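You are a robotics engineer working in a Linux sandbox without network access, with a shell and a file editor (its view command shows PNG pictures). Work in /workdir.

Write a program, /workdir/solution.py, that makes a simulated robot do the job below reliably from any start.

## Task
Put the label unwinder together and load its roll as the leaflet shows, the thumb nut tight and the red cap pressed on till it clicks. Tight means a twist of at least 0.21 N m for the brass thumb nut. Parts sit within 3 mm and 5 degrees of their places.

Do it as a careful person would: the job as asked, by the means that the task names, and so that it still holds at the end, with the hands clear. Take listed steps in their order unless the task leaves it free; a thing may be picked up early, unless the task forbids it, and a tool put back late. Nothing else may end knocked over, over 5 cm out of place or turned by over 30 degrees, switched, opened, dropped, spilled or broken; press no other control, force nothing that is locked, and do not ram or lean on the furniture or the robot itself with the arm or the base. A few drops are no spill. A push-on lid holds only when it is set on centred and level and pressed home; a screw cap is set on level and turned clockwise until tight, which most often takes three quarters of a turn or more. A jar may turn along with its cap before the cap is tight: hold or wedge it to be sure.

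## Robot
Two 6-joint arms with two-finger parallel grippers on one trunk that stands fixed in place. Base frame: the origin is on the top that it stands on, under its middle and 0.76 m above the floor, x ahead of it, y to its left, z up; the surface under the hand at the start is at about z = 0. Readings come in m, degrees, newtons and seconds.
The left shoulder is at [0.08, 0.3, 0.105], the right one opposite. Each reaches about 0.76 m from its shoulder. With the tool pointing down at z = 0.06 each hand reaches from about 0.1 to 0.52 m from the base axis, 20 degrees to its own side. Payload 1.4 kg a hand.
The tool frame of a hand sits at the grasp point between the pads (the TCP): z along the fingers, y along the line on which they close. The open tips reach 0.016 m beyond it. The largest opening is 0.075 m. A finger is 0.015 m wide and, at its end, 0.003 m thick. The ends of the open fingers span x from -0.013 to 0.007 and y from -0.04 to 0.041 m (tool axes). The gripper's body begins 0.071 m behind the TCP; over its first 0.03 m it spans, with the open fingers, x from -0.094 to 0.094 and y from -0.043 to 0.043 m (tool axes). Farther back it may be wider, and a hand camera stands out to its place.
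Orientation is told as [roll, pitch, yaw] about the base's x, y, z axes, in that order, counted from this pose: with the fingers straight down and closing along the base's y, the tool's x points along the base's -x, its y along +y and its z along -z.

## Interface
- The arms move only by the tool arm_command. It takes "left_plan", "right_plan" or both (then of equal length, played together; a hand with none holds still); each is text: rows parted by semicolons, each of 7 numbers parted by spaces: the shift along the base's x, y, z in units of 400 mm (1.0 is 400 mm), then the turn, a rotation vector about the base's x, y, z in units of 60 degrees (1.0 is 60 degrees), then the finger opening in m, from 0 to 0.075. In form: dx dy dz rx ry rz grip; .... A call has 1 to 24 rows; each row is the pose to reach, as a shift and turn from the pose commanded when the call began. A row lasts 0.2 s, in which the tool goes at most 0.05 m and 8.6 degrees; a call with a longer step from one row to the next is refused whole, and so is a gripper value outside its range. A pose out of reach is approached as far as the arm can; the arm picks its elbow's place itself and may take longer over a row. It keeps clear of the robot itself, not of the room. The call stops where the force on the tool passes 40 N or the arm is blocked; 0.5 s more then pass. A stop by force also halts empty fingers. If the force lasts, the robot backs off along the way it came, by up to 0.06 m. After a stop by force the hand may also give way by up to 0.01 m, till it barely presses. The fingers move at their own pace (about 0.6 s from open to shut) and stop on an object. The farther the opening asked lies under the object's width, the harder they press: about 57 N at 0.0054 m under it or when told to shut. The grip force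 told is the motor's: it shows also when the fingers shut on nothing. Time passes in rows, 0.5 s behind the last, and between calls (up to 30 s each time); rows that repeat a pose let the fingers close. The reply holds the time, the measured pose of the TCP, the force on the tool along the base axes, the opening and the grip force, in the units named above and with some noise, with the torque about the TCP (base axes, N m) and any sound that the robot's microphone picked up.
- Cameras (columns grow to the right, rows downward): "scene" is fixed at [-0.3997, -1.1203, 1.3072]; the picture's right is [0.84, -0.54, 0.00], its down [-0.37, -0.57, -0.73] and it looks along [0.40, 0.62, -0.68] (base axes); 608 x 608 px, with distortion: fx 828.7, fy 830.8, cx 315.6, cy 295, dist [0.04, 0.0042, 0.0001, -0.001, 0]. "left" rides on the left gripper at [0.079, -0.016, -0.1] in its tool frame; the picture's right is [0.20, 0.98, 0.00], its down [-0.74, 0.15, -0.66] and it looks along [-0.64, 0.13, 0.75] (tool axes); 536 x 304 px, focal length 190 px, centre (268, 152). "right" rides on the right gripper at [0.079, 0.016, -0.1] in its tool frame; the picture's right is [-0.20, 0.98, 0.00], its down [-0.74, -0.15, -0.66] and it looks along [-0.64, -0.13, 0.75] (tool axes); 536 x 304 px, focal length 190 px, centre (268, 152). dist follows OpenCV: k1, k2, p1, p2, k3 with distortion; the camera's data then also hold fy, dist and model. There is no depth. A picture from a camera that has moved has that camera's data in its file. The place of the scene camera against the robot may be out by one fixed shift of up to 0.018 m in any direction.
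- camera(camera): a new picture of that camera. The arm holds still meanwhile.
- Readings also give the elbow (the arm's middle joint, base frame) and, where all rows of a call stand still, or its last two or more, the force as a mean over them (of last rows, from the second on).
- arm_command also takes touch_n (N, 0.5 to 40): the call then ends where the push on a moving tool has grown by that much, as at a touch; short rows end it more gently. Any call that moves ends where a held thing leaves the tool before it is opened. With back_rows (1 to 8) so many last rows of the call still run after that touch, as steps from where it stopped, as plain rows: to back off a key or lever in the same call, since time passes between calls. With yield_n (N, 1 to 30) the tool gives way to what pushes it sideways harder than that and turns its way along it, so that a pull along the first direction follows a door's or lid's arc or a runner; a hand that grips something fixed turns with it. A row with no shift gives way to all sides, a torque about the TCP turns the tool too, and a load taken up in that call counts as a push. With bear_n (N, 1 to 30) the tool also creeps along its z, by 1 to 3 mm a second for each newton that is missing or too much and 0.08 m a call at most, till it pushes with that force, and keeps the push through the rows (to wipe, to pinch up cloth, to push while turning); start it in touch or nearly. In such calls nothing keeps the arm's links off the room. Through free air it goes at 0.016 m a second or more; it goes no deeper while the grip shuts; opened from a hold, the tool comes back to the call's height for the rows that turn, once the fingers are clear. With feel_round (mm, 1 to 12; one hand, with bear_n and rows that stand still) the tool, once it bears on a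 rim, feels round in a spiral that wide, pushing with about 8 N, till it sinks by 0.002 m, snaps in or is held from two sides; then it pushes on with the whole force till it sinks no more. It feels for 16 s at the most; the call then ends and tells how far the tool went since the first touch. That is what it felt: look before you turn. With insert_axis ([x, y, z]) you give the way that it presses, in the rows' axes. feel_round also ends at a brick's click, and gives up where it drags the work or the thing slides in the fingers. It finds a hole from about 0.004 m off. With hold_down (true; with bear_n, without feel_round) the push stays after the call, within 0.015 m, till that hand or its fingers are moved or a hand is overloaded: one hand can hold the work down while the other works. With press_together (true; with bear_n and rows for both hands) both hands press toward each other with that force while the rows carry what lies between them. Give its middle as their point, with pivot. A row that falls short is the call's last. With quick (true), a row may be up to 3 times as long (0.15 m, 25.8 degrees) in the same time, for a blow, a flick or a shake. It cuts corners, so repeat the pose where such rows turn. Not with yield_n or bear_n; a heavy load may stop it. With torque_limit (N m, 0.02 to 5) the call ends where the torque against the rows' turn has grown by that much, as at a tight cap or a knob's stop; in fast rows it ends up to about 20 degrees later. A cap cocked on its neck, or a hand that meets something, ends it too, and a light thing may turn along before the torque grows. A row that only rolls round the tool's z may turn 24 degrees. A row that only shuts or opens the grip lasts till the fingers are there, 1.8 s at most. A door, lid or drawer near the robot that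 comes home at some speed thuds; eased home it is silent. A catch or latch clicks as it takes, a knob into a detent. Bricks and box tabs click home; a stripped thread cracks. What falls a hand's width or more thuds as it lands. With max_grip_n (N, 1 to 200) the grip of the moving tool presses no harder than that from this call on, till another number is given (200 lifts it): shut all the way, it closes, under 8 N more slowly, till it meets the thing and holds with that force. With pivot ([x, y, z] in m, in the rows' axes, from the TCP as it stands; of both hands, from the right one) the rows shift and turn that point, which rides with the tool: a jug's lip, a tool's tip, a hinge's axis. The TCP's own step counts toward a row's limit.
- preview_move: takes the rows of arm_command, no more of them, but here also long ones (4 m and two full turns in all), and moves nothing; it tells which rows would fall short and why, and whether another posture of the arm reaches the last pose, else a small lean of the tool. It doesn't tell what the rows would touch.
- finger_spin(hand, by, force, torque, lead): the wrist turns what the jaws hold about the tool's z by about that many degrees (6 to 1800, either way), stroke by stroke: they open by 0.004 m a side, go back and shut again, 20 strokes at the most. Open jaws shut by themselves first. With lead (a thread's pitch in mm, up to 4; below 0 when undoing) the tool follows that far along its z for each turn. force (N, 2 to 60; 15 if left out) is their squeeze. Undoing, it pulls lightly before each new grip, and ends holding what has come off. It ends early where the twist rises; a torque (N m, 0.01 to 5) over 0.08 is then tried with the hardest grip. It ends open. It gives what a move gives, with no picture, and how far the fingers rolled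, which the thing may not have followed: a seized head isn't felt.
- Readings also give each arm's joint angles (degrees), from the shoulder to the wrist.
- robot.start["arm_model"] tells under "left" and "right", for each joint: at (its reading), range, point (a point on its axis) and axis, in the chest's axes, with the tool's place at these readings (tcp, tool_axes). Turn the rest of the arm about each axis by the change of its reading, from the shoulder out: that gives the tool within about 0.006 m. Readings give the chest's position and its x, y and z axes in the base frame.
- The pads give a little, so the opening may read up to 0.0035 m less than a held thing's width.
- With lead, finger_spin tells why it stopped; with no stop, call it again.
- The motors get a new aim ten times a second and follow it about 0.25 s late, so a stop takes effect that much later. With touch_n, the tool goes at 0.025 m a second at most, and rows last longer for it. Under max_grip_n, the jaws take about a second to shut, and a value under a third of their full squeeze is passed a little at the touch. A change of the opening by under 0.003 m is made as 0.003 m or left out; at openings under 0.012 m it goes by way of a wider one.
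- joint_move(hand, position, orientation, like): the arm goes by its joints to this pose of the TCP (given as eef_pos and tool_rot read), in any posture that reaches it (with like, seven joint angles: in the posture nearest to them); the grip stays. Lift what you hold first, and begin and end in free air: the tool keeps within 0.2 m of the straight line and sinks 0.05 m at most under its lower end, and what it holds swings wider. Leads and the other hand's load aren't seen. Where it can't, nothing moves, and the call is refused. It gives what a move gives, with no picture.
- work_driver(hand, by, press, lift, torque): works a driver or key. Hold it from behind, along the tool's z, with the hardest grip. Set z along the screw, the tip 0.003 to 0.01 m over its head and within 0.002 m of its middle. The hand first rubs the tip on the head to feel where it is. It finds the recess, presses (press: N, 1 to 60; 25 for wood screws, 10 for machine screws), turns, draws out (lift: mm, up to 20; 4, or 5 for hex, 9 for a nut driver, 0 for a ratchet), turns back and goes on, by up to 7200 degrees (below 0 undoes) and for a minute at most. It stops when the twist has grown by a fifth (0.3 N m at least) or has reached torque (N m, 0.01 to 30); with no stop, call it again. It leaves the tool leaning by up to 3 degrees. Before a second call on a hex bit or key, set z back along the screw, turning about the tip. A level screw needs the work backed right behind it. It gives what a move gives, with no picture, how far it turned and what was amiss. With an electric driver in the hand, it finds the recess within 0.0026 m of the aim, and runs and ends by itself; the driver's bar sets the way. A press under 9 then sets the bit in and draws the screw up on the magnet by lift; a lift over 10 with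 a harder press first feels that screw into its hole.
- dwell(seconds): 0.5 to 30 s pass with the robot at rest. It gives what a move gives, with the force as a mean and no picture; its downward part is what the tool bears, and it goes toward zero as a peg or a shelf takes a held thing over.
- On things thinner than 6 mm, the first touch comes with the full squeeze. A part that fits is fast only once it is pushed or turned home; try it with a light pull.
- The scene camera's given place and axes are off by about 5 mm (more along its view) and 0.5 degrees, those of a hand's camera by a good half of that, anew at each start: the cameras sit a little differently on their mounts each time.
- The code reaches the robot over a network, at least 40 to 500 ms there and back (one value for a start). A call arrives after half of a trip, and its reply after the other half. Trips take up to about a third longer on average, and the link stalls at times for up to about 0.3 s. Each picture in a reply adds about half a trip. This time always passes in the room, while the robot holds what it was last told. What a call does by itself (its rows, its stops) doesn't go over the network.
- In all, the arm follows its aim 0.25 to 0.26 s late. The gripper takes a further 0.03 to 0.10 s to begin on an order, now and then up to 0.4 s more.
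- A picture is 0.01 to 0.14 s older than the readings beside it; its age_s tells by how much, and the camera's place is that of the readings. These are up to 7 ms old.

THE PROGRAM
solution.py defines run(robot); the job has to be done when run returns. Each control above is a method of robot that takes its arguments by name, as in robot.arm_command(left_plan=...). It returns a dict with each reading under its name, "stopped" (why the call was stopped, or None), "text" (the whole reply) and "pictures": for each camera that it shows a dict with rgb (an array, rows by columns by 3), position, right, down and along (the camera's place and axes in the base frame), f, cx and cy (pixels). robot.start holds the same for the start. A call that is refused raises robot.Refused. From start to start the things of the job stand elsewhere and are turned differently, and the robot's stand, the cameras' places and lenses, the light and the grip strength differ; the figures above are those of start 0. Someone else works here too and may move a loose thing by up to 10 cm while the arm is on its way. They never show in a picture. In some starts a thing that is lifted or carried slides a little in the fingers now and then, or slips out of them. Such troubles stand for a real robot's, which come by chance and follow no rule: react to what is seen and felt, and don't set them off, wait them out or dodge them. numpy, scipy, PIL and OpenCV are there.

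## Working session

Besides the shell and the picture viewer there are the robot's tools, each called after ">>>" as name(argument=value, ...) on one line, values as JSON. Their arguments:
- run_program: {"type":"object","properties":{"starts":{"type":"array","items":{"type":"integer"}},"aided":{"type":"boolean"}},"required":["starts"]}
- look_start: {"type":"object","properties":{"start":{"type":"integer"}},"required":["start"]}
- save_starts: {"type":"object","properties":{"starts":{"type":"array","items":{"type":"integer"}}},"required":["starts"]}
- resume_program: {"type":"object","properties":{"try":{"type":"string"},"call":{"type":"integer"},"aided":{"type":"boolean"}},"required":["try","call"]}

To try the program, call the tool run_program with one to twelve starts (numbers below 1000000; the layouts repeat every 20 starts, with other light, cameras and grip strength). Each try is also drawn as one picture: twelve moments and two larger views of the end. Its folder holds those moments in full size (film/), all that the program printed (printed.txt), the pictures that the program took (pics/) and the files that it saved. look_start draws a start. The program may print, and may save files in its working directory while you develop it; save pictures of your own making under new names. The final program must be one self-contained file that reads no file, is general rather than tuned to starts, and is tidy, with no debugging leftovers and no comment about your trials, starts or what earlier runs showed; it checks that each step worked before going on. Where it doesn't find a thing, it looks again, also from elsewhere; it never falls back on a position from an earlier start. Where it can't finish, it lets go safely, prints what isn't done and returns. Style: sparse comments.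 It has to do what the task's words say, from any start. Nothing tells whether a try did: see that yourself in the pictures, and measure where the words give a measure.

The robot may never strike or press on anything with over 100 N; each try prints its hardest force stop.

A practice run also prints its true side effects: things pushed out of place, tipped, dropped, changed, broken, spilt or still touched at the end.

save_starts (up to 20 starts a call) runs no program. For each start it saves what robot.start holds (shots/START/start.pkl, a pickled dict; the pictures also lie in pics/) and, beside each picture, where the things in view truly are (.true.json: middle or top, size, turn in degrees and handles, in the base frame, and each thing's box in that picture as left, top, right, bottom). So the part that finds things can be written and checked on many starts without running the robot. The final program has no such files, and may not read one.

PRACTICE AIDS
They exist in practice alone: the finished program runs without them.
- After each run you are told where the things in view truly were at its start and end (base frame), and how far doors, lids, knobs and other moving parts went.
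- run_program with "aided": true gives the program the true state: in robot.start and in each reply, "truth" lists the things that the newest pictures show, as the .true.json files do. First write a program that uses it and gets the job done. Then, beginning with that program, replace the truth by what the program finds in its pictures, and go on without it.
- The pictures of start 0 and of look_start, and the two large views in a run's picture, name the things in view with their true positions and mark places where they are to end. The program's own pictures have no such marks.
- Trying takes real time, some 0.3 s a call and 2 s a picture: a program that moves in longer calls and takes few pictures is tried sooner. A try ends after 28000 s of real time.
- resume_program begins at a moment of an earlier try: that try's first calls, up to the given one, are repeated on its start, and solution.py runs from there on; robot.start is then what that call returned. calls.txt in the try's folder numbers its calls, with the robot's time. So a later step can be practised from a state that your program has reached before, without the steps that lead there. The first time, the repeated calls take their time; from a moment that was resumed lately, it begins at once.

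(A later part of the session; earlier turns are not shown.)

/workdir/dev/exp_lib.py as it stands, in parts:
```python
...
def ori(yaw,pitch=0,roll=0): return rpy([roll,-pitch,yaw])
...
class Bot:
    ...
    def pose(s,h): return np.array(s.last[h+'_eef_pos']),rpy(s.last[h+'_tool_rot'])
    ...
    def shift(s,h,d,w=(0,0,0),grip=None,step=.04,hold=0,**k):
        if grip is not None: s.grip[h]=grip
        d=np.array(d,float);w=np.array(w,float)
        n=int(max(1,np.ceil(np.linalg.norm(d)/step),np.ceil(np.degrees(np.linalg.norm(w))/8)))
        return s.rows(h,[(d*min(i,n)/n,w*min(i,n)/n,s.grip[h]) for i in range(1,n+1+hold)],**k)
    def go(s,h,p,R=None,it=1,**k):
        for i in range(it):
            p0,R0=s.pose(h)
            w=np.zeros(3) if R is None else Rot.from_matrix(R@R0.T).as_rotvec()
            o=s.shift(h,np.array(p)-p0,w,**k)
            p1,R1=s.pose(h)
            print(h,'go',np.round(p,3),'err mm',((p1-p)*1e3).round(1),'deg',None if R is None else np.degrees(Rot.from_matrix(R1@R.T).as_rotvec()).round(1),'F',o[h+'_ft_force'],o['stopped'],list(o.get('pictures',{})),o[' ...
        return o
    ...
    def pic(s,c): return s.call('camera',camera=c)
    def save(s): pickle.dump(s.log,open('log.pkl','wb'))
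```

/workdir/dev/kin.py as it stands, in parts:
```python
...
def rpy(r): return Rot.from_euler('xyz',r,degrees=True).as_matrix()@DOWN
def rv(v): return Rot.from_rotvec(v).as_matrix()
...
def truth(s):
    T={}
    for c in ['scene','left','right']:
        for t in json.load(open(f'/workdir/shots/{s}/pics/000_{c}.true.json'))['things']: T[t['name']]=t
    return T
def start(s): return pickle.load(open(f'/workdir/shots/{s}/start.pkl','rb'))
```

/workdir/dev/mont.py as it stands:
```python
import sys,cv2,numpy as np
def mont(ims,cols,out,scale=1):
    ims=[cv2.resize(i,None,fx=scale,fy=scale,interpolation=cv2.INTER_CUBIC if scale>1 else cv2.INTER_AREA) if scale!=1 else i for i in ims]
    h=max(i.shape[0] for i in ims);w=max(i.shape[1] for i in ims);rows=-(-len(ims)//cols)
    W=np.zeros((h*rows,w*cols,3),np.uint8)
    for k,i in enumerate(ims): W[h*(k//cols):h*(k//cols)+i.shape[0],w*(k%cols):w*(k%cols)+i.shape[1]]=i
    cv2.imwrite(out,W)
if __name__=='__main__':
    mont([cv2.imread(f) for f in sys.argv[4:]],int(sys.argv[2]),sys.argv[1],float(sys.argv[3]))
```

View /tmp/m.png

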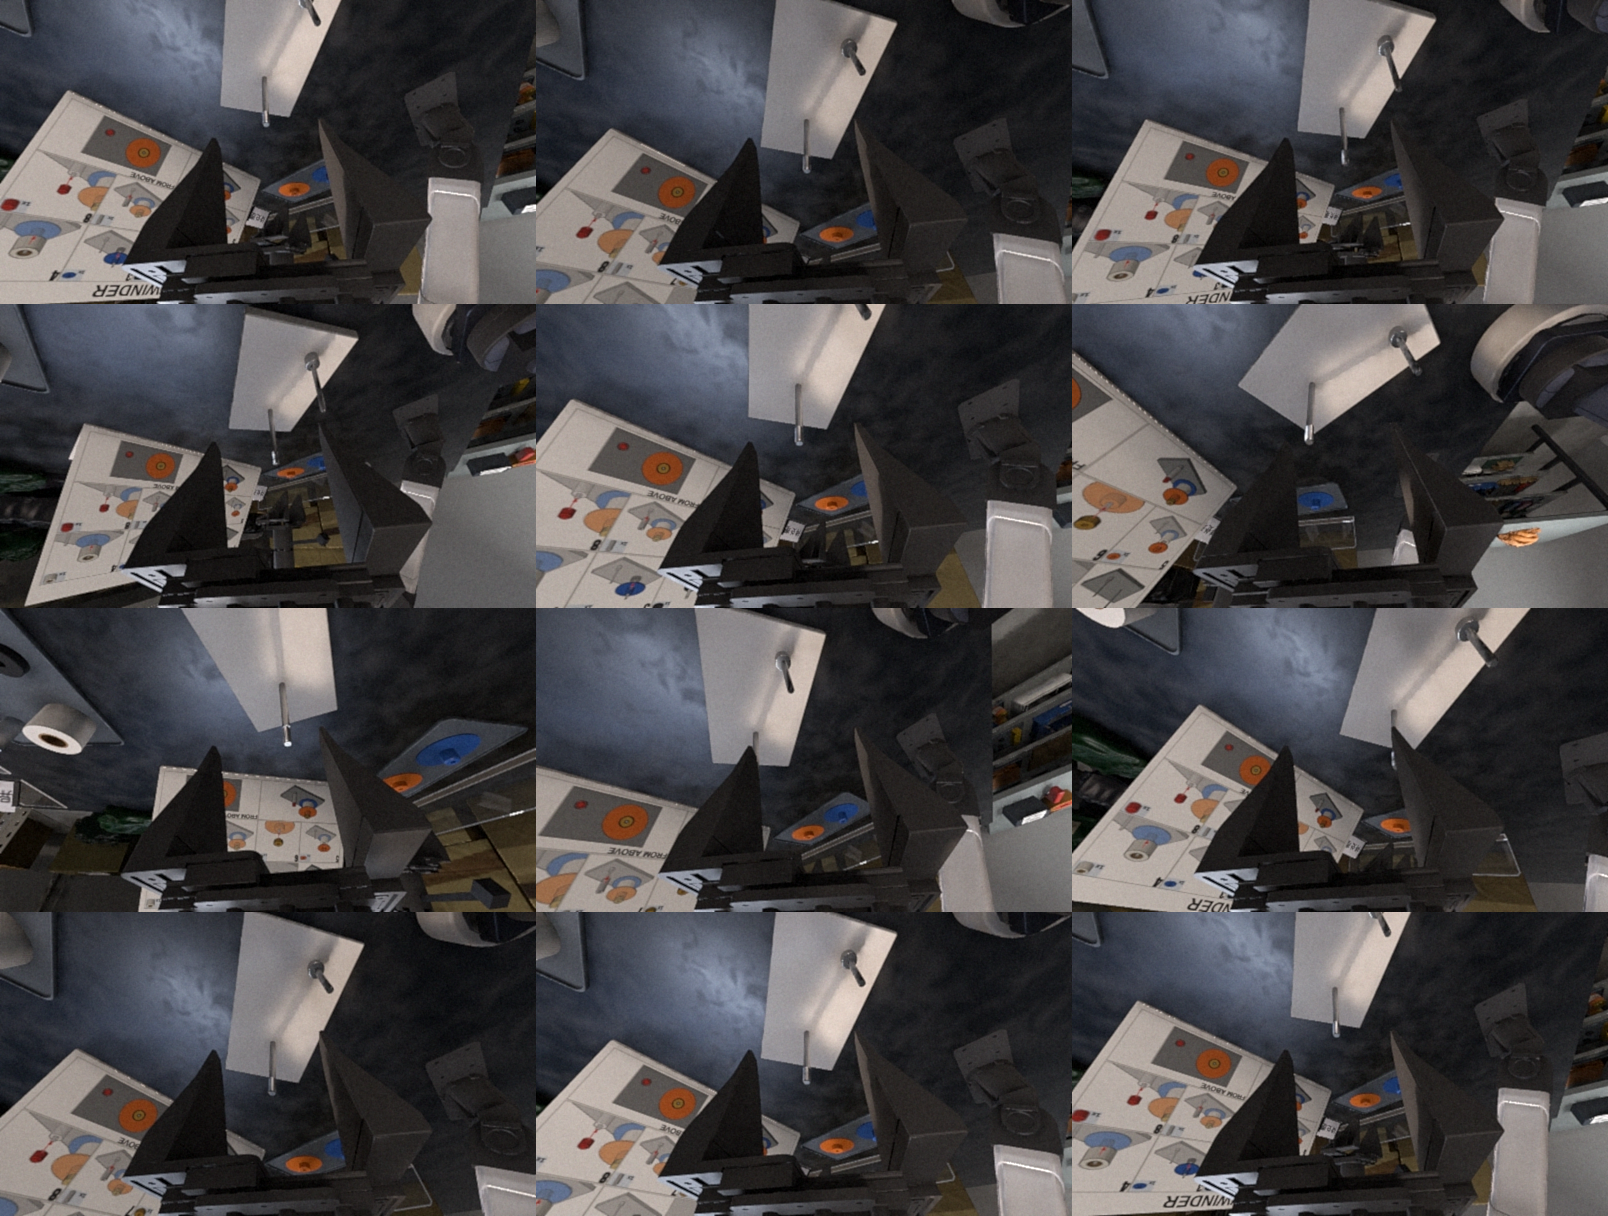

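```bash
cd /workdir/dev; cat > vis.py <<'EOF'
import numpy as np,cv2,pickle
from kin import *
from mont import mont
def load(run): return pickle.load(open(f'/workdir/runs/{run}/log.pkl','rb'))
def shots(log,cam=None):
    out=[];last=None
    for n,k,o in log:
        if 'left_eef_pos' in o: last=o
        if n=='camera' and (cam is None or k['camera']==cam): out.append((k['camera'],o['pictures'][k['camera']],last,o.get('truth')))
    return out
def camR(p): return Rot.from_matrix(np.array([p['right'],p['down'],p['along']]).T).as_matrix()
def proj(p,X,R=None,c=None):
    if R is None: R=camR(p);c=p['position']
    Y=(np.atleast_2d(X)-c)@R
    return Y[:,:2]/Y[:,2:]*p['f']+[p['cx'],p['cy']]
def up(rgb,k): return cv2.resize(rgb[:,:,::-1],None,fx=k,fy=k,interpolation=cv2.INTER_CUBIC)
def line(im,uv,k,col=(0,255,0),closed=True,off=0.5):
    cv2.polylines(im,[np.round(((np.array(uv)+off)*k-0.5)*16).astype(np.int32)],closed,col,1,cv2.LINE_AA,4)
EOF
cat > t1.py <<'EOF'
from vis import *
log=load('003_start1');S=shots(log)
b=truth(1)['unwinder base'];M=rv([0,0,np.radians(b['yaw'])]);c=np.array(b['centre'])*[1,1,0]
ims=[]
for i in [1,9,13,21]:
    h,p,o,_=S[i];im=up(p['rgb'],4)
    X=np.array([[-.1,-.06,.012],[.1,-.06,.012],[.1,.06,.012],[-.1,.06,.012]])@M.T+c
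    line(im,proj(p,X),4)
    ims.append(im[:800,700:1600])
mont(ims,2,'/tmp/m.png')
h,p,o,_=S[1]
R=rpy(o[h+'_tool_rot']);print(R.T@(p['position']-o[h+'_eef_pos']),R.T@camR(p))
h,p,o,_=S[5]
R=rpy(o[h+'_tool_rot']);print(R.T@(p['position']-o[h+'_eef_pos']),R.T@camR(p))
print(log[4][2].keys(),log[3][2]['text'])
for s in range(20):
    st=start(s);p=st['pictures']['right'];R=rpy(st['right_tool_rot']);print(s,p['f'],p['cx'],p['cy'],p.get('dist'),p['rgb'].shape,(R.T@(p['position']-st['right_eef_pos'])).round(4),(R.T@p['along']).round(3))
EOF
python3 t1.py
```

```text
[ 0.07907949  0.01616154 -0.10033732] [[-2.02057861e-01 -7.37694825e-01 -6.44188611e-01]
 [ 9.79373364e-01 -1.52639313e-01 -1.32397336e-01]
 [-6.59677156e-04 -6.57653089e-01  7.53320635e-01]]
[ 0.07877989  0.01593707 -0.09996494] [[-2.02295024e-01 -7.39204772e-01 -6.42380751e-01]
 [ 9.79324622e-01 -1.52637760e-01 -1.32759173e-01]
 [ 8.46551317e-05 -6.55955806e-01  7.54799293e-01]]
dict_keys(['stopped', 'text', 'taken', 'truth', 'pictures']) t: 4.5
left_eef_pos: [0.3982, 0.2964, 0.1087]
left_tool_rot: [-0.3, 1.2, 0.0]
left_ft_force: [0.2, 0.4, 0.3]
left_wrist_torque: [0.04, 0.0, 0.0]
left_opening: 0.0749
left_finger_force: 0.1
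left_joint angles: [0.4, 25.8, 0.0, 76.7, 78.7, 89.7, 0.4]
left_elbow: [0.195, 0.299, 0.3432]
right_eef_pos: [0.2055, -0.0267, 0.1899]
right_tool_rot: [0.1, -15.1, 62.0]
right_ft_force: [0.3, -2.2, -1.7]
right_wrist_torque: [0.0, 0.02, 0.02]
right_opening: 0.0749
right_finger_force: 0.0
right_joint angles: [61.9, 5.6, 0.0, 83.1, 76.2, 89.9, -0.1]
right_elbow: [0.0821, -0.2601, 0.368]
right joints allow a turn about the tool's z of: [120.0, -120.0]
chest position: [-0.0002, 0.0002, 0.105]
chest axes: [[1.0, 0.0, 0.0], [0.0, 1.0, 0.0], [0.0, 0.0, 1.0]]
0 189.8 268.0 152.0 None (304, 536, 3) [ 0.0789  0.016  -0.1002] [-0.643 -0.132  0.755]
1 189.8 268.0 152.0 None (304, 536, 3) [ 0.0791  0.0163 -0.1003] [-0.644 -0.132  0.754]
2 189.8 268.0 152.0 None (304, 536, 3) [ 0.0793  0.0159 -0.1002] [-0.643 -0.133  0.755]
3 189.8 268.0 152.0 None (304, 536, 3) [ 0.0789  0.0159 -0.1003] [-0.643 -0.134  0.754]
4 189.8 268.0 152.0 None (304, 536, 3) [ 0.0787  0.0159 -0.1004] [-0.644 -0.132  0.754]
5 189.8 268.0 152.0 None (304, 536, 3) [ 0.0791  0.0161 -0.1003] [-0.644 -0.132  0.754]
6 189.8 268.0 152.0 None (304, 536, 3) [ 0.0789  0.0162 -0.1006] [-0.643 -0.133  0.754]
7 189.8 268.0 152.0 None (304, 536, 3) [ 0.0788  0.0161 -0.1003] [-0.643 -0.134  0.754]
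8 189.8 268.0 152.0 None (304, 536, 3) [ 0.0789  0.0163 -0.1002] [-0.643 -0.134  0.754]
9 189.8 268.0 152.0 None (304, 536, 3) [ 0.0791  0.0161 -0.1004] [-0.643 -0.133  0.754]
10 189.8 268.0 152.0 None (304, 536, 3) [ 0.0792  0.0162 -0.1006] [-0.642 -0.134  0.755]
11 189.8 268.0 152.0 None (304, 536, 3) [ 0.0787  0.0162 -0.1007] [-0.644 -0.134  0.753]
12 189.8 268.0 152.0 None (304, 536, 3) [ 0.0791  0.0161 -0.1003] [-0.642 -0.134  0.755]
13 189.8 268.0 152.0 None (304, 536, 3) [ 0.0792  0.0162 -0.1005] [-0.644 -0.133  0.753]
14 189.8 268.0 152.0 None (304, 536, 3) [ 0.0787  0.0157 -0.1003] [-0.642 -0.133  0.755]
15 189.8 268.0 152.0 None (304, 536, 3) [ 0.0791  0.016  -0.1003] [-0.643 -0.133  0.754]
16 189.8 268.0 152.0 None (304, 536, 3) [ 0.0788  0.0161 -0.1002] [-0.644 -0.133  0.754]
17 189.8 268.0 152.0 None (304, 536, 3) [ 0.079   0.0161 -0.1006] [-0.642 -0.135  0.754]
18 189.8 268.0 152.0 None (304, 536, 3) [ 0.079   0.016  -0.1005] [-0.643 -0.132  0.754]
19 189.8 268.0 152.0 None (304, 536, 3) [ 0.079   0.0162 -0.1002] [-0.643 -0.133  0.754]
```

View /tmp/m.png

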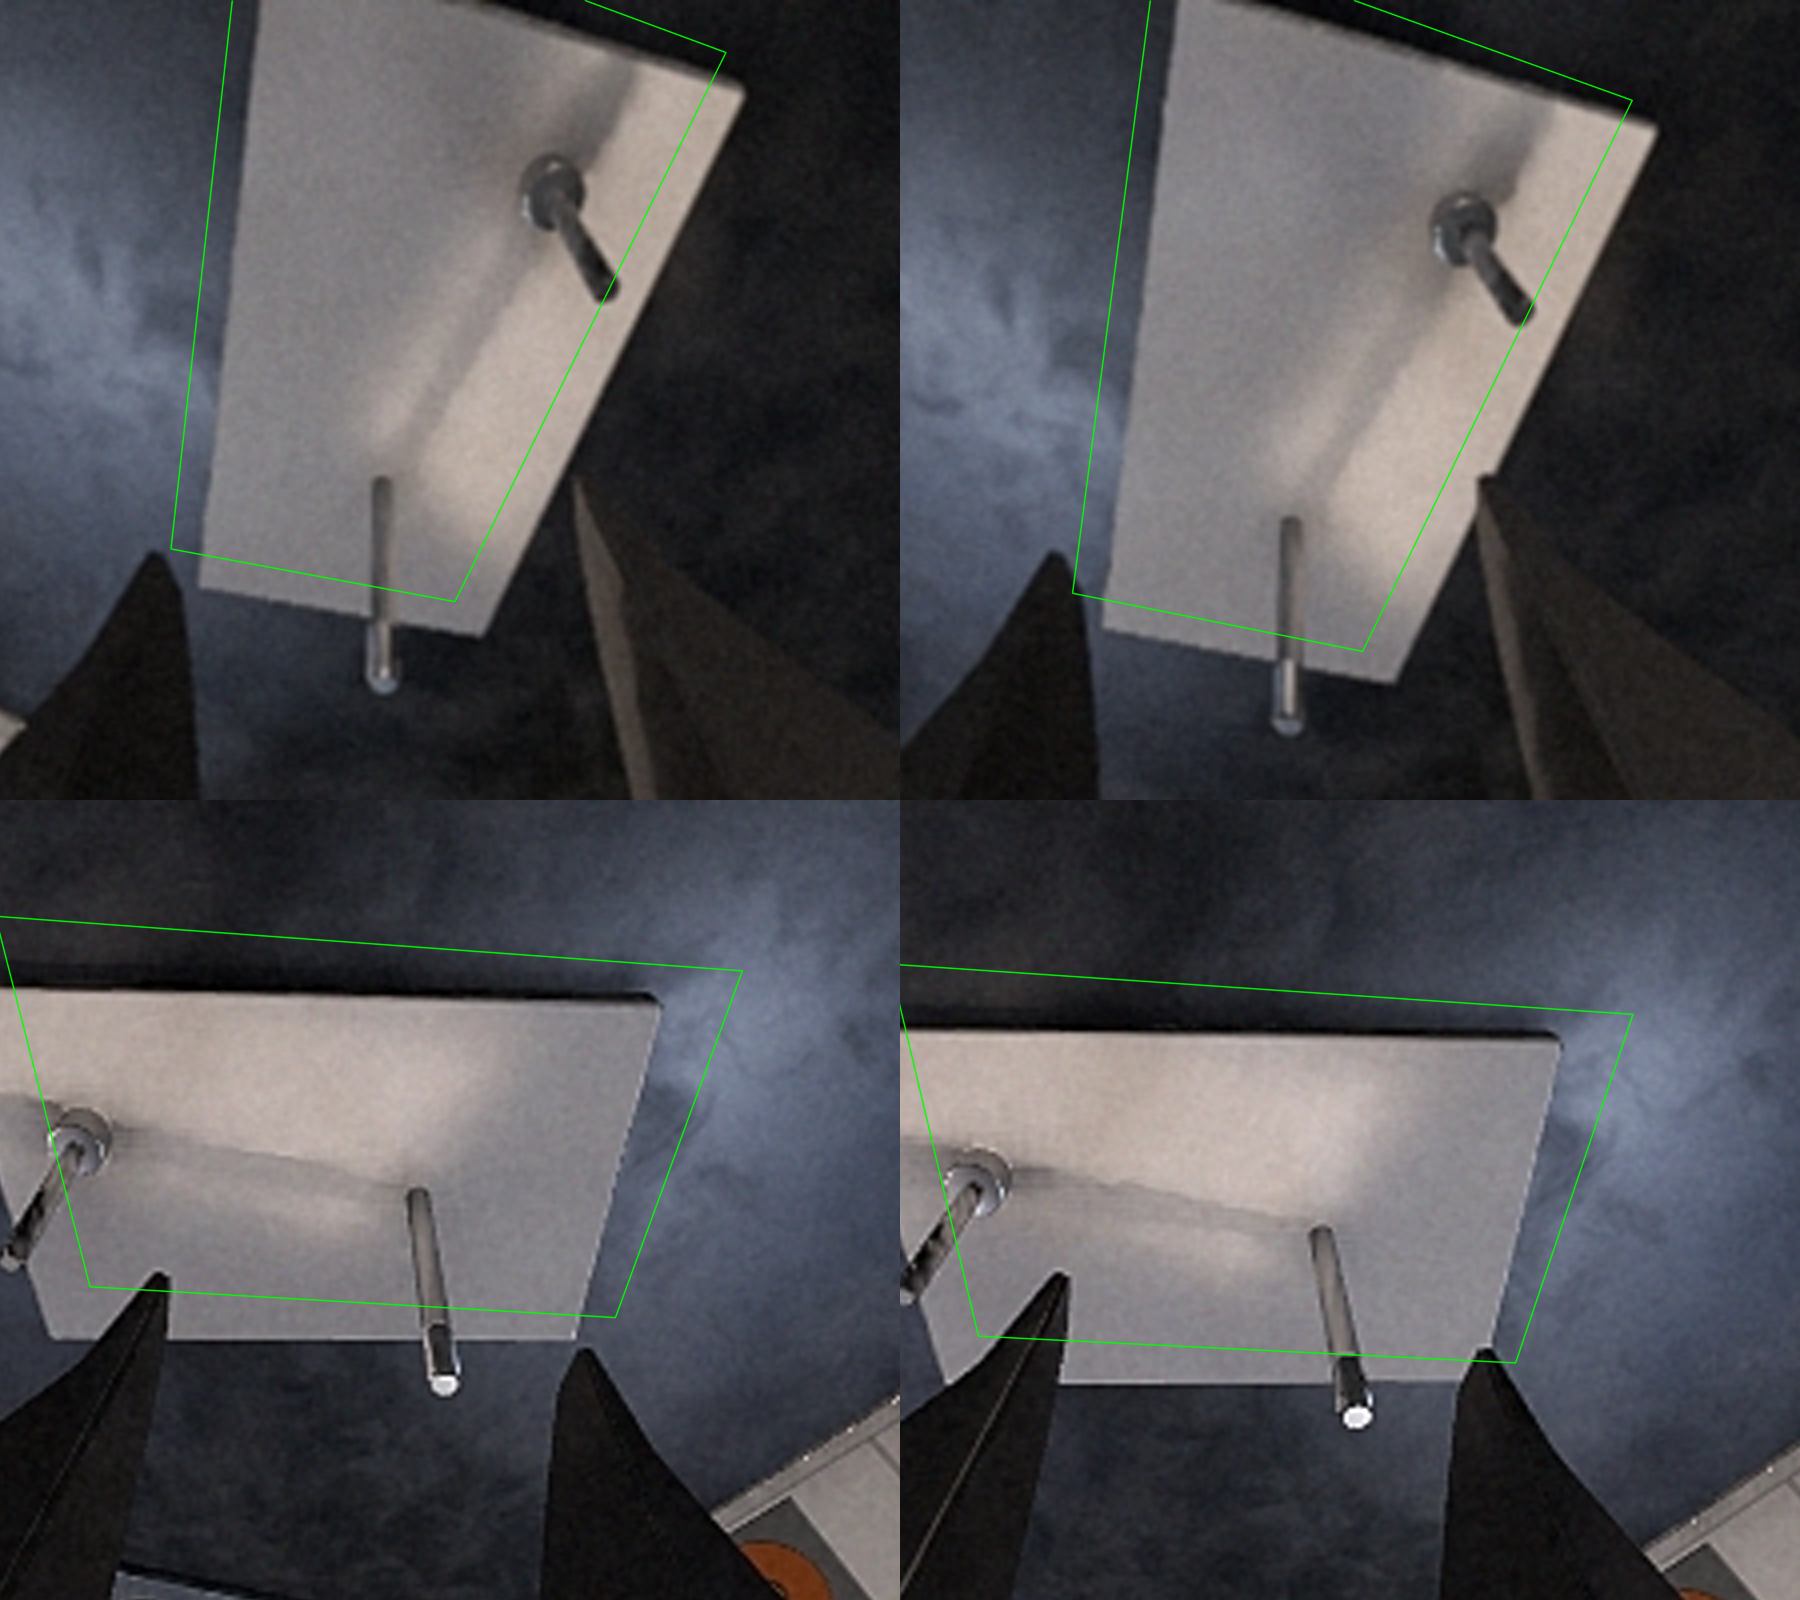

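```bash
cd /workdir/dev; cat > ba.py <<'EOF'
from vis import *
from scipy.optimize import least_squares
from scipy.ndimage import map_coordinates, gaussian_filter
from scipy.sparse import lil_matrix
def finger_mask(h):
    m=np.ones((304,536),np.uint8)
    P=np.array([[214,132],[232,160],[234,232],[272,232],[272,250],[345,250],[312,112],[324,112],[442,210],[420,304],[110,304],[115,258]])
    if h=='left': P=np.c_[536-P[:,0],P[:,1]]
    cv2.fillPoly(m,[P.astype(np.int32)],0); return cv2.erode(m,np.ones((5,5),np.uint8))
def edge_search(g,uv,n,L,pol,mask):
    s=np.arange(-L,L+.01,.25)
    P=uv[:,None]+s[None,:,None]*n[:,None]-0.5
    t=np.c_[-n[:,1],n[:,0]]
    v=sum(map_coordinates(g,[P[...,1]+k*t[:,1:],P[...,0]+k*t[:,:1]],order=1,mode='nearest') for k in (-1,0,1))/3
    d=np.gradient(gaussian_filter(v,(0,2.5)),axis=1)*4*pol
    i=np.clip(d.argmax(1),1,len(s)-2);r=np.arange(len(i))
    a,b,c=d[r,i-1],d[r,i],d[r,i+1]
    off=s[i]+.25*np.clip((a-c)/(2*(a-2*b+c)-1e-9),-1,1)
    q=uv+off[:,None]*n
    ok=(q[:,0]>2)&(q[:,0]<534)&(q[:,1]>2)&(q[:,1]<302)&(b>4)
    ok[ok]&=mask[q[ok,1].astype(int),q[ok,0].astype(int)]>0
    return q,ok
CORN=np.array([[-.1,-.06],[.1,-.06],[.1,.06],[-.1,.06]])
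def plate_pts(z=.012):
    X=[];T=[]
    for i in range(4):
        a,b=CORN[i],CORN[(i+1)%4];L=np.linalg.norm(b-a)
        for s in np.arange(.004,L-.003,.004): X.append([*(a+(b-a)*s/L),z]);T.append([*((b-a)/L),0])
    return np.array(X),np.array(T)
def fit_plate(h,p,M,c0,R=None,c=None,Ls=(25,20,12,6,3,2,2)):
    g=p['rgb'].astype(float).mean(2);mask=finger_mask(h)
    X,T=plate_pts();X=X@M.T+c0;T=T@M.T
    if R is None: R=camR(p);c=np.array(p['position'])
    for L in Ls:
        uv=proj(p,X,R,c);t=proj(p,X+T*1e-3,R,c)-uv;t/=np.linalg.norm(t,axis=1)[:,None];n=np.c_[-t[:,1],t[:,0]]
        n*=np.sign(((uv-proj(p,c0,R,c))*n).sum(1))[:,None]
        q,ok=edge_search(g,uv,n,L,-1,mask)
        f=lambda x:np.r_[((proj(p,X[ok],rv(x[:3])@R,c+x[3:])-q[ok])*n[ok]).sum(1),x[:3]*L*2,x[3:]*L*20]
        r=least_squares(f,np.zeros(6),loss='cauchy',f_scale=max(.3,L/6));R=rv(r.x[:3])@R;c=c+r.x[3:]
    return R,c,(X[ok],n[ok],q[ok]),r.fun[:-6]
if __name__=='__main__':
    log=load('003_start1');S=shots(log)
    b=truth(1)['unwinder base'];M=rv([0,0,np.radians(b['yaw'])]);c0=np.array(b['centre'])*[1,1,0]
    out=[]
    for h,p,o,_ in S:
        R,c,E,res=fit_plate(h,p,M,c0)
        R0=camR(p);Rt=rpy(o[h+'_tool_rot']);dR=R@R0.T
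        tcp=c+dR@(o[h+'_eef_pos']-p['position'])
        print(h,len(res),np.median(abs(res)).round(2),'rot(tool)',(Rt.T@np.degrees(Rot.from_matrix(dR).as_rotvec())).round(2),'cam',((c-p['position'])*1e3).round(1),'tcp',((tcp-o[h+'_eef_pos'])*1e3).round(1),np.array(o[h+'_joint angles'])[IDX])
        out.append((R,c,E))
    pickle.dump(out,open('/tmp/poses.pkl','wb'))
EOF
python3 ba.py
```

```text
right 107 0.06 rot(tool) [1.52 2.59 1.76] cam [-3.8  0.7 -4.1] tcp [-1.3 -5.4 -8.3] [61.9  5.6 83.1 76.2 89.9 -0.1]
right 132 0.06 rot(tool) [1.47 2.39 1.99] cam [-4.3  0.2 -3.9] tcp [-1.9 -6.4 -7. ] [61.9 11.5 85.9 78.  89.9  0. ]
right 138 0.09 rot(tool) [1.42 2.49 1.52] cam [-4.  -1.4 -4.9] tcp [-1.7 -6.8 -9.3] [ 6.220e+01 -9.400e+00  1.074e+02  6.190e+01  9.020e+01  1.000e-01]
right 155 0.12 rot(tool) [1.18 2.38 1.25] cam [-3.6 -2.  -6.2] tcp [ -1.5  -6.  -11. ] [ 6.180e+01 -2.760e+01  1.221e+02  5.540e+01  8.980e+01 -1.000e-01]
right 101 0.04 rot(tool) [1.96 2.13 1.9 ] cam [-7.  -1.9 -5.3] tcp [-3.4 -8.  -8.5] [62.   8.9 88.3 67.9 90.2  0. ]
right 116 0.05 rot(tool) [-0.31  2.7   2.08] cam [-3.  -3.8 -4.2] tcp [-0.3 -7.7 -9.1] [ 61.9   9.2  88.   70.7  81.3 -34.4]
right 100 0.06 rot(tool) [2.16 1.07 1.4 ] cam [-1.9 -0.9 -7.1] tcp [-1.1 -6.9 -8.5] [62.1  9.4 87.9 70.5 98.8 34.1]
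right 132 0.07 rot(tool) [1.86 2.54 2.31] cam [-3.4  0.3 -4.1] tcp [-0.4 -6.5 -8.8] [65.9  6.6 91.8 70.8 80.8  3.9]
right 97 0.04 rot(tool) [0.83 2.45 1.28] cam [-3.1 -0.4 -4.8] tcp [-1.8 -5.9 -8. ] [58.1  6.6 91.5 71.4 99.3 -4.1]
right 129 0.12 rot(tool) [0.97 2.44 2.08] cam [-0.1  0.8 -4.1] tcp [ 1.5 -5.8 -7.1] [61.9 16.1 82.9 81.1 89.9 -0.1]
right 133 0.07 rot(tool) [1.42 2.46 2.01] cam [-3.9  0.2 -3.8] tcp [-1.6 -6.5 -7. ] [62.1 11.4 85.8 78.  90.1  0.2]
right 104 0.06 rot(tool) [1.53 2.55 1.62] cam [-4.8  0.7 -4.3] tcp [-2.4 -5.2 -8.5] [61.8  5.5 82.9 76.1 89.8 -0.1]
left 113 0.08 rot(tool) [-2.03  2.74  2.03] cam [ 4.3  8.8 -2.1] tcp [ 3.6 12.2 -6.2] [63.3  9.5 78.6 76.9 90.  -0.2]
left 137 0.06 rot(tool) [-2.33  2.87  1.87] cam [ 4.5  6.7 -0.5] tcp [ 4.1 11.2 -3.9] [63.3 15.1 81.3 78.9 89.9  0. ]
left 143 0.1 rot(tool) [-1.46  2.78  2.23] cam [ 6.3 10.4 -3.5] tcp [ 4.6 12.9 -8. ] [ 63.6  -5.9 104.8  61.1  90.3   0.2]
left 148 0.08 rot(tool) [-1.28  2.85  2.15] cam [ 7.1 11.  -4.8] tcp [  5.6  12.7 -10. ] [ 63.3 -23.8 119.9  53.9  90.1   0. ]
left 102 0.11 rot(tool) [-1.66  2.98  2.1 ] cam [ 6.2  8.4 -2. ] tcp [ 4.7 11.7 -6.6] [63.2 11.9 84.7 68.4 89.8 -0.1]
left 104 0.08 rot(tool) [-3.05  0.97  2.38] cam [ 2.1  7.4 -6. ] tcp [ 2.3  9.7 -6.7] [63.3 13.2 83.1 71.5 98.6 34.4]
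left 115 0.03 rot(tool) [0.35 3.8  1.87] cam [8.3 6.9 0.1] tcp [ 6.  12.1 -6.5] [ 63.3  12.9  83.5  71.   81.7 -34.1]
left 144 0.08 rot(tool) [-1.57  2.63  2.69] cam [ 4.6  7.9 -0.3] tcp [ 2.9 10.8 -4.1] [59.6 10.3 87.4 71.6 99.3 -3.4]
left 149 0.09 rot(tool) [-2.18  2.88  1.57] cam [ 5.9  8.9 -2.7] tcp [ 5.2 13.  -6.9] [66.9 10.2 87.6 71.6 80.8  3.8]
left 128 0.08 rot(tool) [-2.09  2.51  2.08] cam [ 4.6  6.8 -0.6] tcp [ 3.7 10.6 -3.3] [63.3 19.9 77.8 82.5 89.8  0. ]
left 136 0.07 rot(tool) [-1.79  2.67  2.11] cam [ 6.1  8.6 -1.1] tcp [ 4.7 12.3 -4.5] [63.4 15.1 81.2 78.9 90.3  0.1]
left 107 0.11 rot(tool) [-1.67  2.52  2.33] cam [ 4.2 10.1 -2.9] tcp [ 2.7 12.7 -6.7] [63.3  9.4 78.4 77.  89.9 -0.1]
```

```bash
cd /workdir/dev; cat > t2.py <<'EOF'
from ba import *
log=load('003_start1');S=shots(log);P=pickle.load(open('/tmp/poses.pkl','rb'))
st=log[0][2]
sift=cv2.SIFT_create(contrastThreshold=0.02)
def feats(h,p):
    g=cv2.cvtColor(p['rgb'],cv2.COLOR_RGB2GRAY)
    k,d=sift.detectAndCompute(g,finger_mask(h));return np.array([x.pt for x in k])+.25,d
for h in ['right','left']:
    K=Kin(st,h);I=[i for i,s in enumerate(S) if s[0]==h]
    for i in I[:3]:
        o=S[i][2];q=np.radians(np.array(o[h+'_joint angles'])[IDX]);pp,RR=K.fk(q)
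        print('fk-read',((pp-o[h+'_eef_pos'])*1e3).round(2),np.degrees(Rot.from_matrix(RR@rpy(o[h+'_tool_rot']).T).as_rotvec()).round(2))
    F=[feats(h,S[i][1]) for i in I]
    M=[]
    for a in range(len(I)):
        for b in range(a+1,len(I)):
            m=[x for x,y in cv2.BFMatcher().knnMatch(F[a][1],F[b][1],k=2) if x.distance<.65*y.distance]
            if len(m)>8: M.append((a,b,F[a][0][[x.queryIdx for x in m]],F[b][0][[x.trainIdx for x in m]]))
    print(len(M),sum(len(m[2]) for m in M))
    ray=lambda uv:np.c_[(uv-[268,152])/189.8,np.ones(len(uv))]
    def resid(poses):
        r=[]
        for k,i in enumerate(I):
            X,n,q=P[i][2];r.append(((proj(S[i][1],X,*poses[k])-q)*n).sum(1))
        ne=sum(map(len,r))
        for a,b,ua,ub in M:
            da=ray(ua)@poses[a][0].T;db=ray(ub)@poses[b][0].T;t=poses[b][1]-poses[a][1]
            if np.linalg.norm(t)<.01: continue
            na=np.cross(t,da);nb=np.cross(t,db)
            r.append(189.8*(na*db).sum(1)/np.sqrt(((na@poses[b][0])[:,:2]**2).sum(1)+((nb@poses[a][0])[:,:2]**2).sum(1))*.5)
        return np.concatenate(r),ne
    base=[(P[i][0],P[i][1]) for i in I]
    free=lambda x:[(rv(x[6*k:6*k+3])@R,c+x[6*k+3:6*k+6]) for k,(R,c) in enumerate(base)]
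    M=[m for m in M if np.linalg.norm(base[m[0]][1]-base[m[1]][1])>.015]
    r=least_squares(lambda x:resid(free(x))[0],np.zeros(6*len(I)),loss='cauchy',f_scale=.2,max_nfev=30,x_scale=np.tile([1,1,1,.2,.2,.2],len(I)))
    true=free(r.x);rr,ne=resid(true);print('free',np.median(abs(rr[:ne])),np.median(abs(rr[ne:])))
    pickle.dump(true,open(f'/tmp/true_{h}.pkl','wb'))
    def model(x,i):
        p,o=S[i][1:3];q=np.radians(np.array(o[h+'_joint angles'])[IDX]);_,_,J,A,Pj=K.fk(q,True)
        R=camR(p);c=np.array(p['position']);Rt=rpy(o[h+'_tool_rot'])
        c=c+Rt@x[9:12];R=rv(Rt@x[6:9])@R
        for j in range(5,-1,-1):
            Q=rv(A[j]*x[j]);R=Q@R;c=Pj[j]+Q@(c-Pj[j])
        Q=rv([0,0,x[12]]);cb=np.array([.215,-.009,0])
        return Q@R,Q@(c-cb)+cb+np.r_[x[13:15],0]
    def f(x):
        r=[]
        for k,i in enumerate(I):
            R,c=model(x,i);r+=[*(Rot.from_matrix(true[k][0]@R.T).as_rotvec()/np.radians(.1)),*((true[k][1]-c)/.0004)]
        return np.r_[r,x[:6]/.05,x[6:9]/.005,x[9:12]/.002,x[12]/.005,x[13:15]/.0005]
    r=least_squares(f,np.zeros(15));x=r.x
    print('joint',np.degrees(x[:6]).round(2),'mount',np.degrees(x[6:9]).round(2),(x[9:12]*1e3).round(1),np.degrees(x[12]).round(2),x[13:]*1e3)
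    e=r.fun[:6*len(I)].reshape(-1,6);print(np.c_[e[:,:3]*.1,e[:,3:]*.4].round(2))
EOF
time python3 t2.py
```

```text
fk-read [-0.08  0.   -0.03] [-0.01 -0.03  0.  ]
fk-read [-0.   -0.02 -0.07] [ 0.01 -0.01 -0.1 ]
fk-read [-0.21  0.22  0.04] [0.02 0.02 0.11]
62 3609
free 0.06672771571593945 0.14797666185146735
joint [-0.18  0.57  1.39  0.32  1.05  1.47] mount [ 0.22  0.19 -0.03] [-0.3  1.1 -0.9] -0.19 [-0.10871054  0.00607561]
[[-0.06 -0.05 -0.01 -0.64 -0.14  0.05]
 [ 0.05 -0.08 -0.14 -0.52  0.09  0.05]
 [-0.16 -0.09  0.17 -0.1  -0.02  0.05]
 [-0.25 -0.16  0.51  0.24 -0.06 -0.02]
 [-0.11  0.12 -0.    0.88 -0.06  0.46]
 [ 0.    0.11  0.04  0.92 -0.11 -0.5 ]
 [ 0.2   0.1   0.03  0.63 -0.49  0.52]
 [-0.23 -0.07 -0.2   0.08  0.01 -0.11]
 [ 0.19  0.04  0.12 -0.34  0.26 -0.03]
 [ 0.14 -0.23 -0.46  0.38  0.68 -0.61]
 [ 0.07 -0.04 -0.18 -0.37 -0.19  0.03]
 [-0.06 -0.04  0.13 -1.22  0.04 -0.06]]
fk-read [0.04 0.21 0.24] [-0.07 -0.09  0.1 ]
fk-read [-0.26  0.36 -0.12] [-0.  0. -0.]
fk-read [-0.16  0.13  0.11] [ 0.01 -0.02  0.02]
54 2573
free 0.07918941216821634 0.10833040734191096
joint [-0.1   0.66  0.95  1.07  2.51 -1.26] mount [ 0.54  0.08 -0.01] [ 2.5  0.2 -2.2] -0.96 [ 1.04791227 -1.05721417]
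[[ 0.05 -0.06  0.13 -0.32  0.85  0.3 ]
 [-0.03 -0.09  0.21  0.34 -0.1   0.19]
 [ 0.03  0.04 -0.13 -0.02  0.08 -0.7 ]
 [ 0.03  0.05 -0.12  0.2   0.08 -1.11]
 [ 0.02  0.05  0.06  0.67 -0.17  0.26]
 [ 0.02  0.06  0.05  0.42 -0.7   0.23]
 [ 0.11  0.12 -0.17  0.88 -0.22  0.43]
 [-0.09  0.11 -0.15  0.17 -0.43  0.21]
 [ 0.22 -0.11  0.08  0.17  0.07  0.21]
 [-0.25 -0.17  0.02 -0.71 -0.71 -0.23]
 [-0.01  0.01  0.09  0.19 -0.08  0.11]
 [-0.   -0.03 -0.15 -1.32  0.65 -0.12]]
real	0m15.852s
user	0m19.986s
sys	0m0.337s
```

```bash
cd /workdir/dev; cat > e2.py <<'EOF'
def run(robot):
    b=Bot(robot)
    CAM={'left':np.array([.079,-.016,-.1]),'right':np.array([.079,.016,-.1])}
    try:
        T=dict(b.T)
        c=np.array(T['unwinder base']['centre'])
        M=rv([0,0,np.radians(T['unwinder base']['yaw'])])
        sp=c+M@[-.035,0,0];po=c+M@[.068,-.02,0]
        for h,names in [('right',['brake collar','red post cap','brass thumb nut','guide roller','blank label roll']),('left',['blue hub flange','orange top flange'])]:
            p0,R0=b.pose(h)
            for n in names:
                t=np.array(T[n]['centre']);top=T[n]['foot_top_z'][1];az=b.az(h,t)
                u=np.array([np.cos(np.radians(az)),np.sin(np.radians(az)),0])
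                b.go(h,np.r_[t[:2],.1],ori(az,0))
                for du,z,pit in [(0,top+.03,0),(.04,.075,0),(0,top+.03,15)]:
                    if du: b.go(h,np.r_[t[:2],.08],ori(az,pit))
                    b.go(h,np.r_[t[:2]+du*u[:2],z],ori(az,pit)); b.pic(h)
                    if du: b.go(h,np.r_[t[:2],.08],ori(az,pit))
                b.go(h,np.r_[t[:2],.1],ori(az,0))
            b.go(h,p0+[-.06,0,.07],ori(0,20))
            if h=='right':
                az=b.az(h,c)
                b.go(h,np.r_[c[:2],.16],ori(az,10))
                for q,z,pit in [(sp,.11,0),(sp,.11,20),(po,.13,0),(po,.09,0),(po,.09,20),(po,.13,0)]:
                    b.go(h,np.r_[q[:2],z],ori(az,pit));b.pic(h)
            else:
                az=b.az(h,c)
                b.go(h,np.r_[c[:2],.16],ori(az,10))
            u=np.array([np.cos(np.radians(az)),np.sin(np.radians(az)),0])
            b.go(h,np.r_[c[:2]-.04*u[:2],.135],ori(az,0));b.pic(h)
            for g in [.058,.04,.03,.02,0,.075]:
                b.shift(h,[0,0,0],grip=g,hold=4);b.pic(h);print(b.last[h+'_opening'],b.last[h+'_finger_force'])
            b.go(h,np.r_[c[:2],.16],ori(az,10))
            b.go(h,p0+[-.06,0,.07],ori(0,20))
    finally: b.save()
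EOF
cat exp_lib.py e2.py > ../solution.py; sed -i "s/^            print(h,'go'/            if o['stopped']: print(h,'go'/" ../solution.py exp_lib.py
```

```text
(no output)
```

>>> run_program(starts=[1], aided=true)

```text
start 1: the program ran to its end; ended at 119 s after 118 calls; force stops 0; side effects: none; picture: runs/004_start1/film.png
truly, at the start (base frame, m): unwinder base middle [0.215, -0.009, 0.053], turned -145.0 degrees; brake collar middle [0.288, -0.288, 0.01], turned -77.0 degrees; blue hub flange middle [0.31, 0.357, 0.017], turned -84.0 degrees; blank label roll middle [0.376, -0.272, 0.025], turned -77.0 degrees; orange top flange middle [0.437, 0.369, 0.013], turned -84.0 degrees; guide roller middle [0.401, -0.354, 0.029], turned -77.0 degrees; brass thumb nut middle [0.33, -0.36, 0.012], turned -77.0 degrees; red post cap middle [0.27, -0.359, 0.012], turned -77.0 degrees; flange tray middle [0.374, 0.363, 0.005], turned -84.0 degrees; unwinder parts tray middle [0.332, -0.324, 0.01], turned -77.0 degrees; status card middle [0.438, -0.535, 0.033], turned -90.0 degrees; done sign stand middle [0.499, -0.535, 0.026], turned -90.0 degrees; in-progress sign stand middle [0.299, -0.535, 0.026], turned -90.0 degrees; left end divider middle [0.495, 0.544, 0.045], turned -91.0 degrees; status card middle [0.652, 0.429, 0.033], turned -91.0 degrees; status card middle [0.238, -0.535, 0.033], turned -90.0 degrees
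truly, at the end (base frame, m): unwinder base middle [0.215, -0.009, 0.053], turned -145.0 degrees; brake collar middle [0.288, -0.288, 0.01], turned -77.0 degrees; blue hub flange middle [0.31, 0.357, 0.017], turned -84.0 degrees; blank label roll middle [0.376, -0.272, 0.025], turned -77.0 degrees; orange top flange middle [0.437, 0.369, 0.013], turned -84.0 degrees; guide roller middle [0.401, -0.354, 0.029], turned -77.0 degrees; brass thumb nut middle [0.33, -0.36, 0.012], turned -77.0 degrees; red post cap middle [0.27, -0.359, 0.012], turned -77.0 degrees; unwinder parts tray middle [0.332, -0.324, 0.01], turned -77.0 degrees; flange tray middle [0.374, 0.363, 0.005], turned -84.0 degrees; status card middle [0.238, -0.535, 0.033], turned -90.0 degrees; status card middle [0.438, -0.535, 0.033], turned -90.0 degrees; in-progress sign stand middle [0.299, -0.535, 0.026], turned -90.0 degrees; done sign stand middle [0.499, -0.535, 0.026], turned -90.0 degrees; left end divider middle [0.495, 0.544, 0.045], turned -91.0 degrees; label unwinder leaflet middle [0.574, 0.041, 0.133], turned -88.0 degrees
0.058 0.0
0.04 0.1
0.0299 0.0
0.02 0.0
0.0 43.3
0.0749 0.0
0.058 0.2
0.04 0.1
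0.0299 0.0
0.02 0.0
0.0 43.1
0.0749 0.1
```

```bash
cd /workdir/dev; cat > t3.py <<'EOF'
from vis import *
log=load('004_start1');S=shots(log);T=truth(1)
names=['brake collar','red post cap','brass thumb nut','guide roller','blank label roll']
ims=[]
idx=list(range(15))+list(range(28,34))
for k,i in enumerate(idx):
    h,p,o,_=S[i];n=(names+['blue hub flange','orange top flange'])[k//3]
    uv=proj(p,np.array(T[n]['centre']))[0]+[0,9]
    w=45 if k<12 else 90
    x=int(np.clip(uv[0]-w,0,536-2*w));y=int(np.clip(uv[1]-w,0,304-2*w))
    ims.append(cv2.resize(p['rgb'][y:y+2*w,x:x+2*w,::-1],(270,270),interpolation=cv2.INTER_CUBIC))
ims=[ims[3*j+i] for i in range(3) for j in range(7)]
mont([(255*(i/255.)**.75).astype(np.uint8) for i in ims],7,'/tmp/m.png')
ims=[]
for i in range(15,21):
    h,p,o,_=S[i];ims.append(up(p['rgb'][20:220,170:370],3))
mont(ims,3,'/tmp/m2.png')
EOF
python3 t3.py
```

```text
(no output)
```

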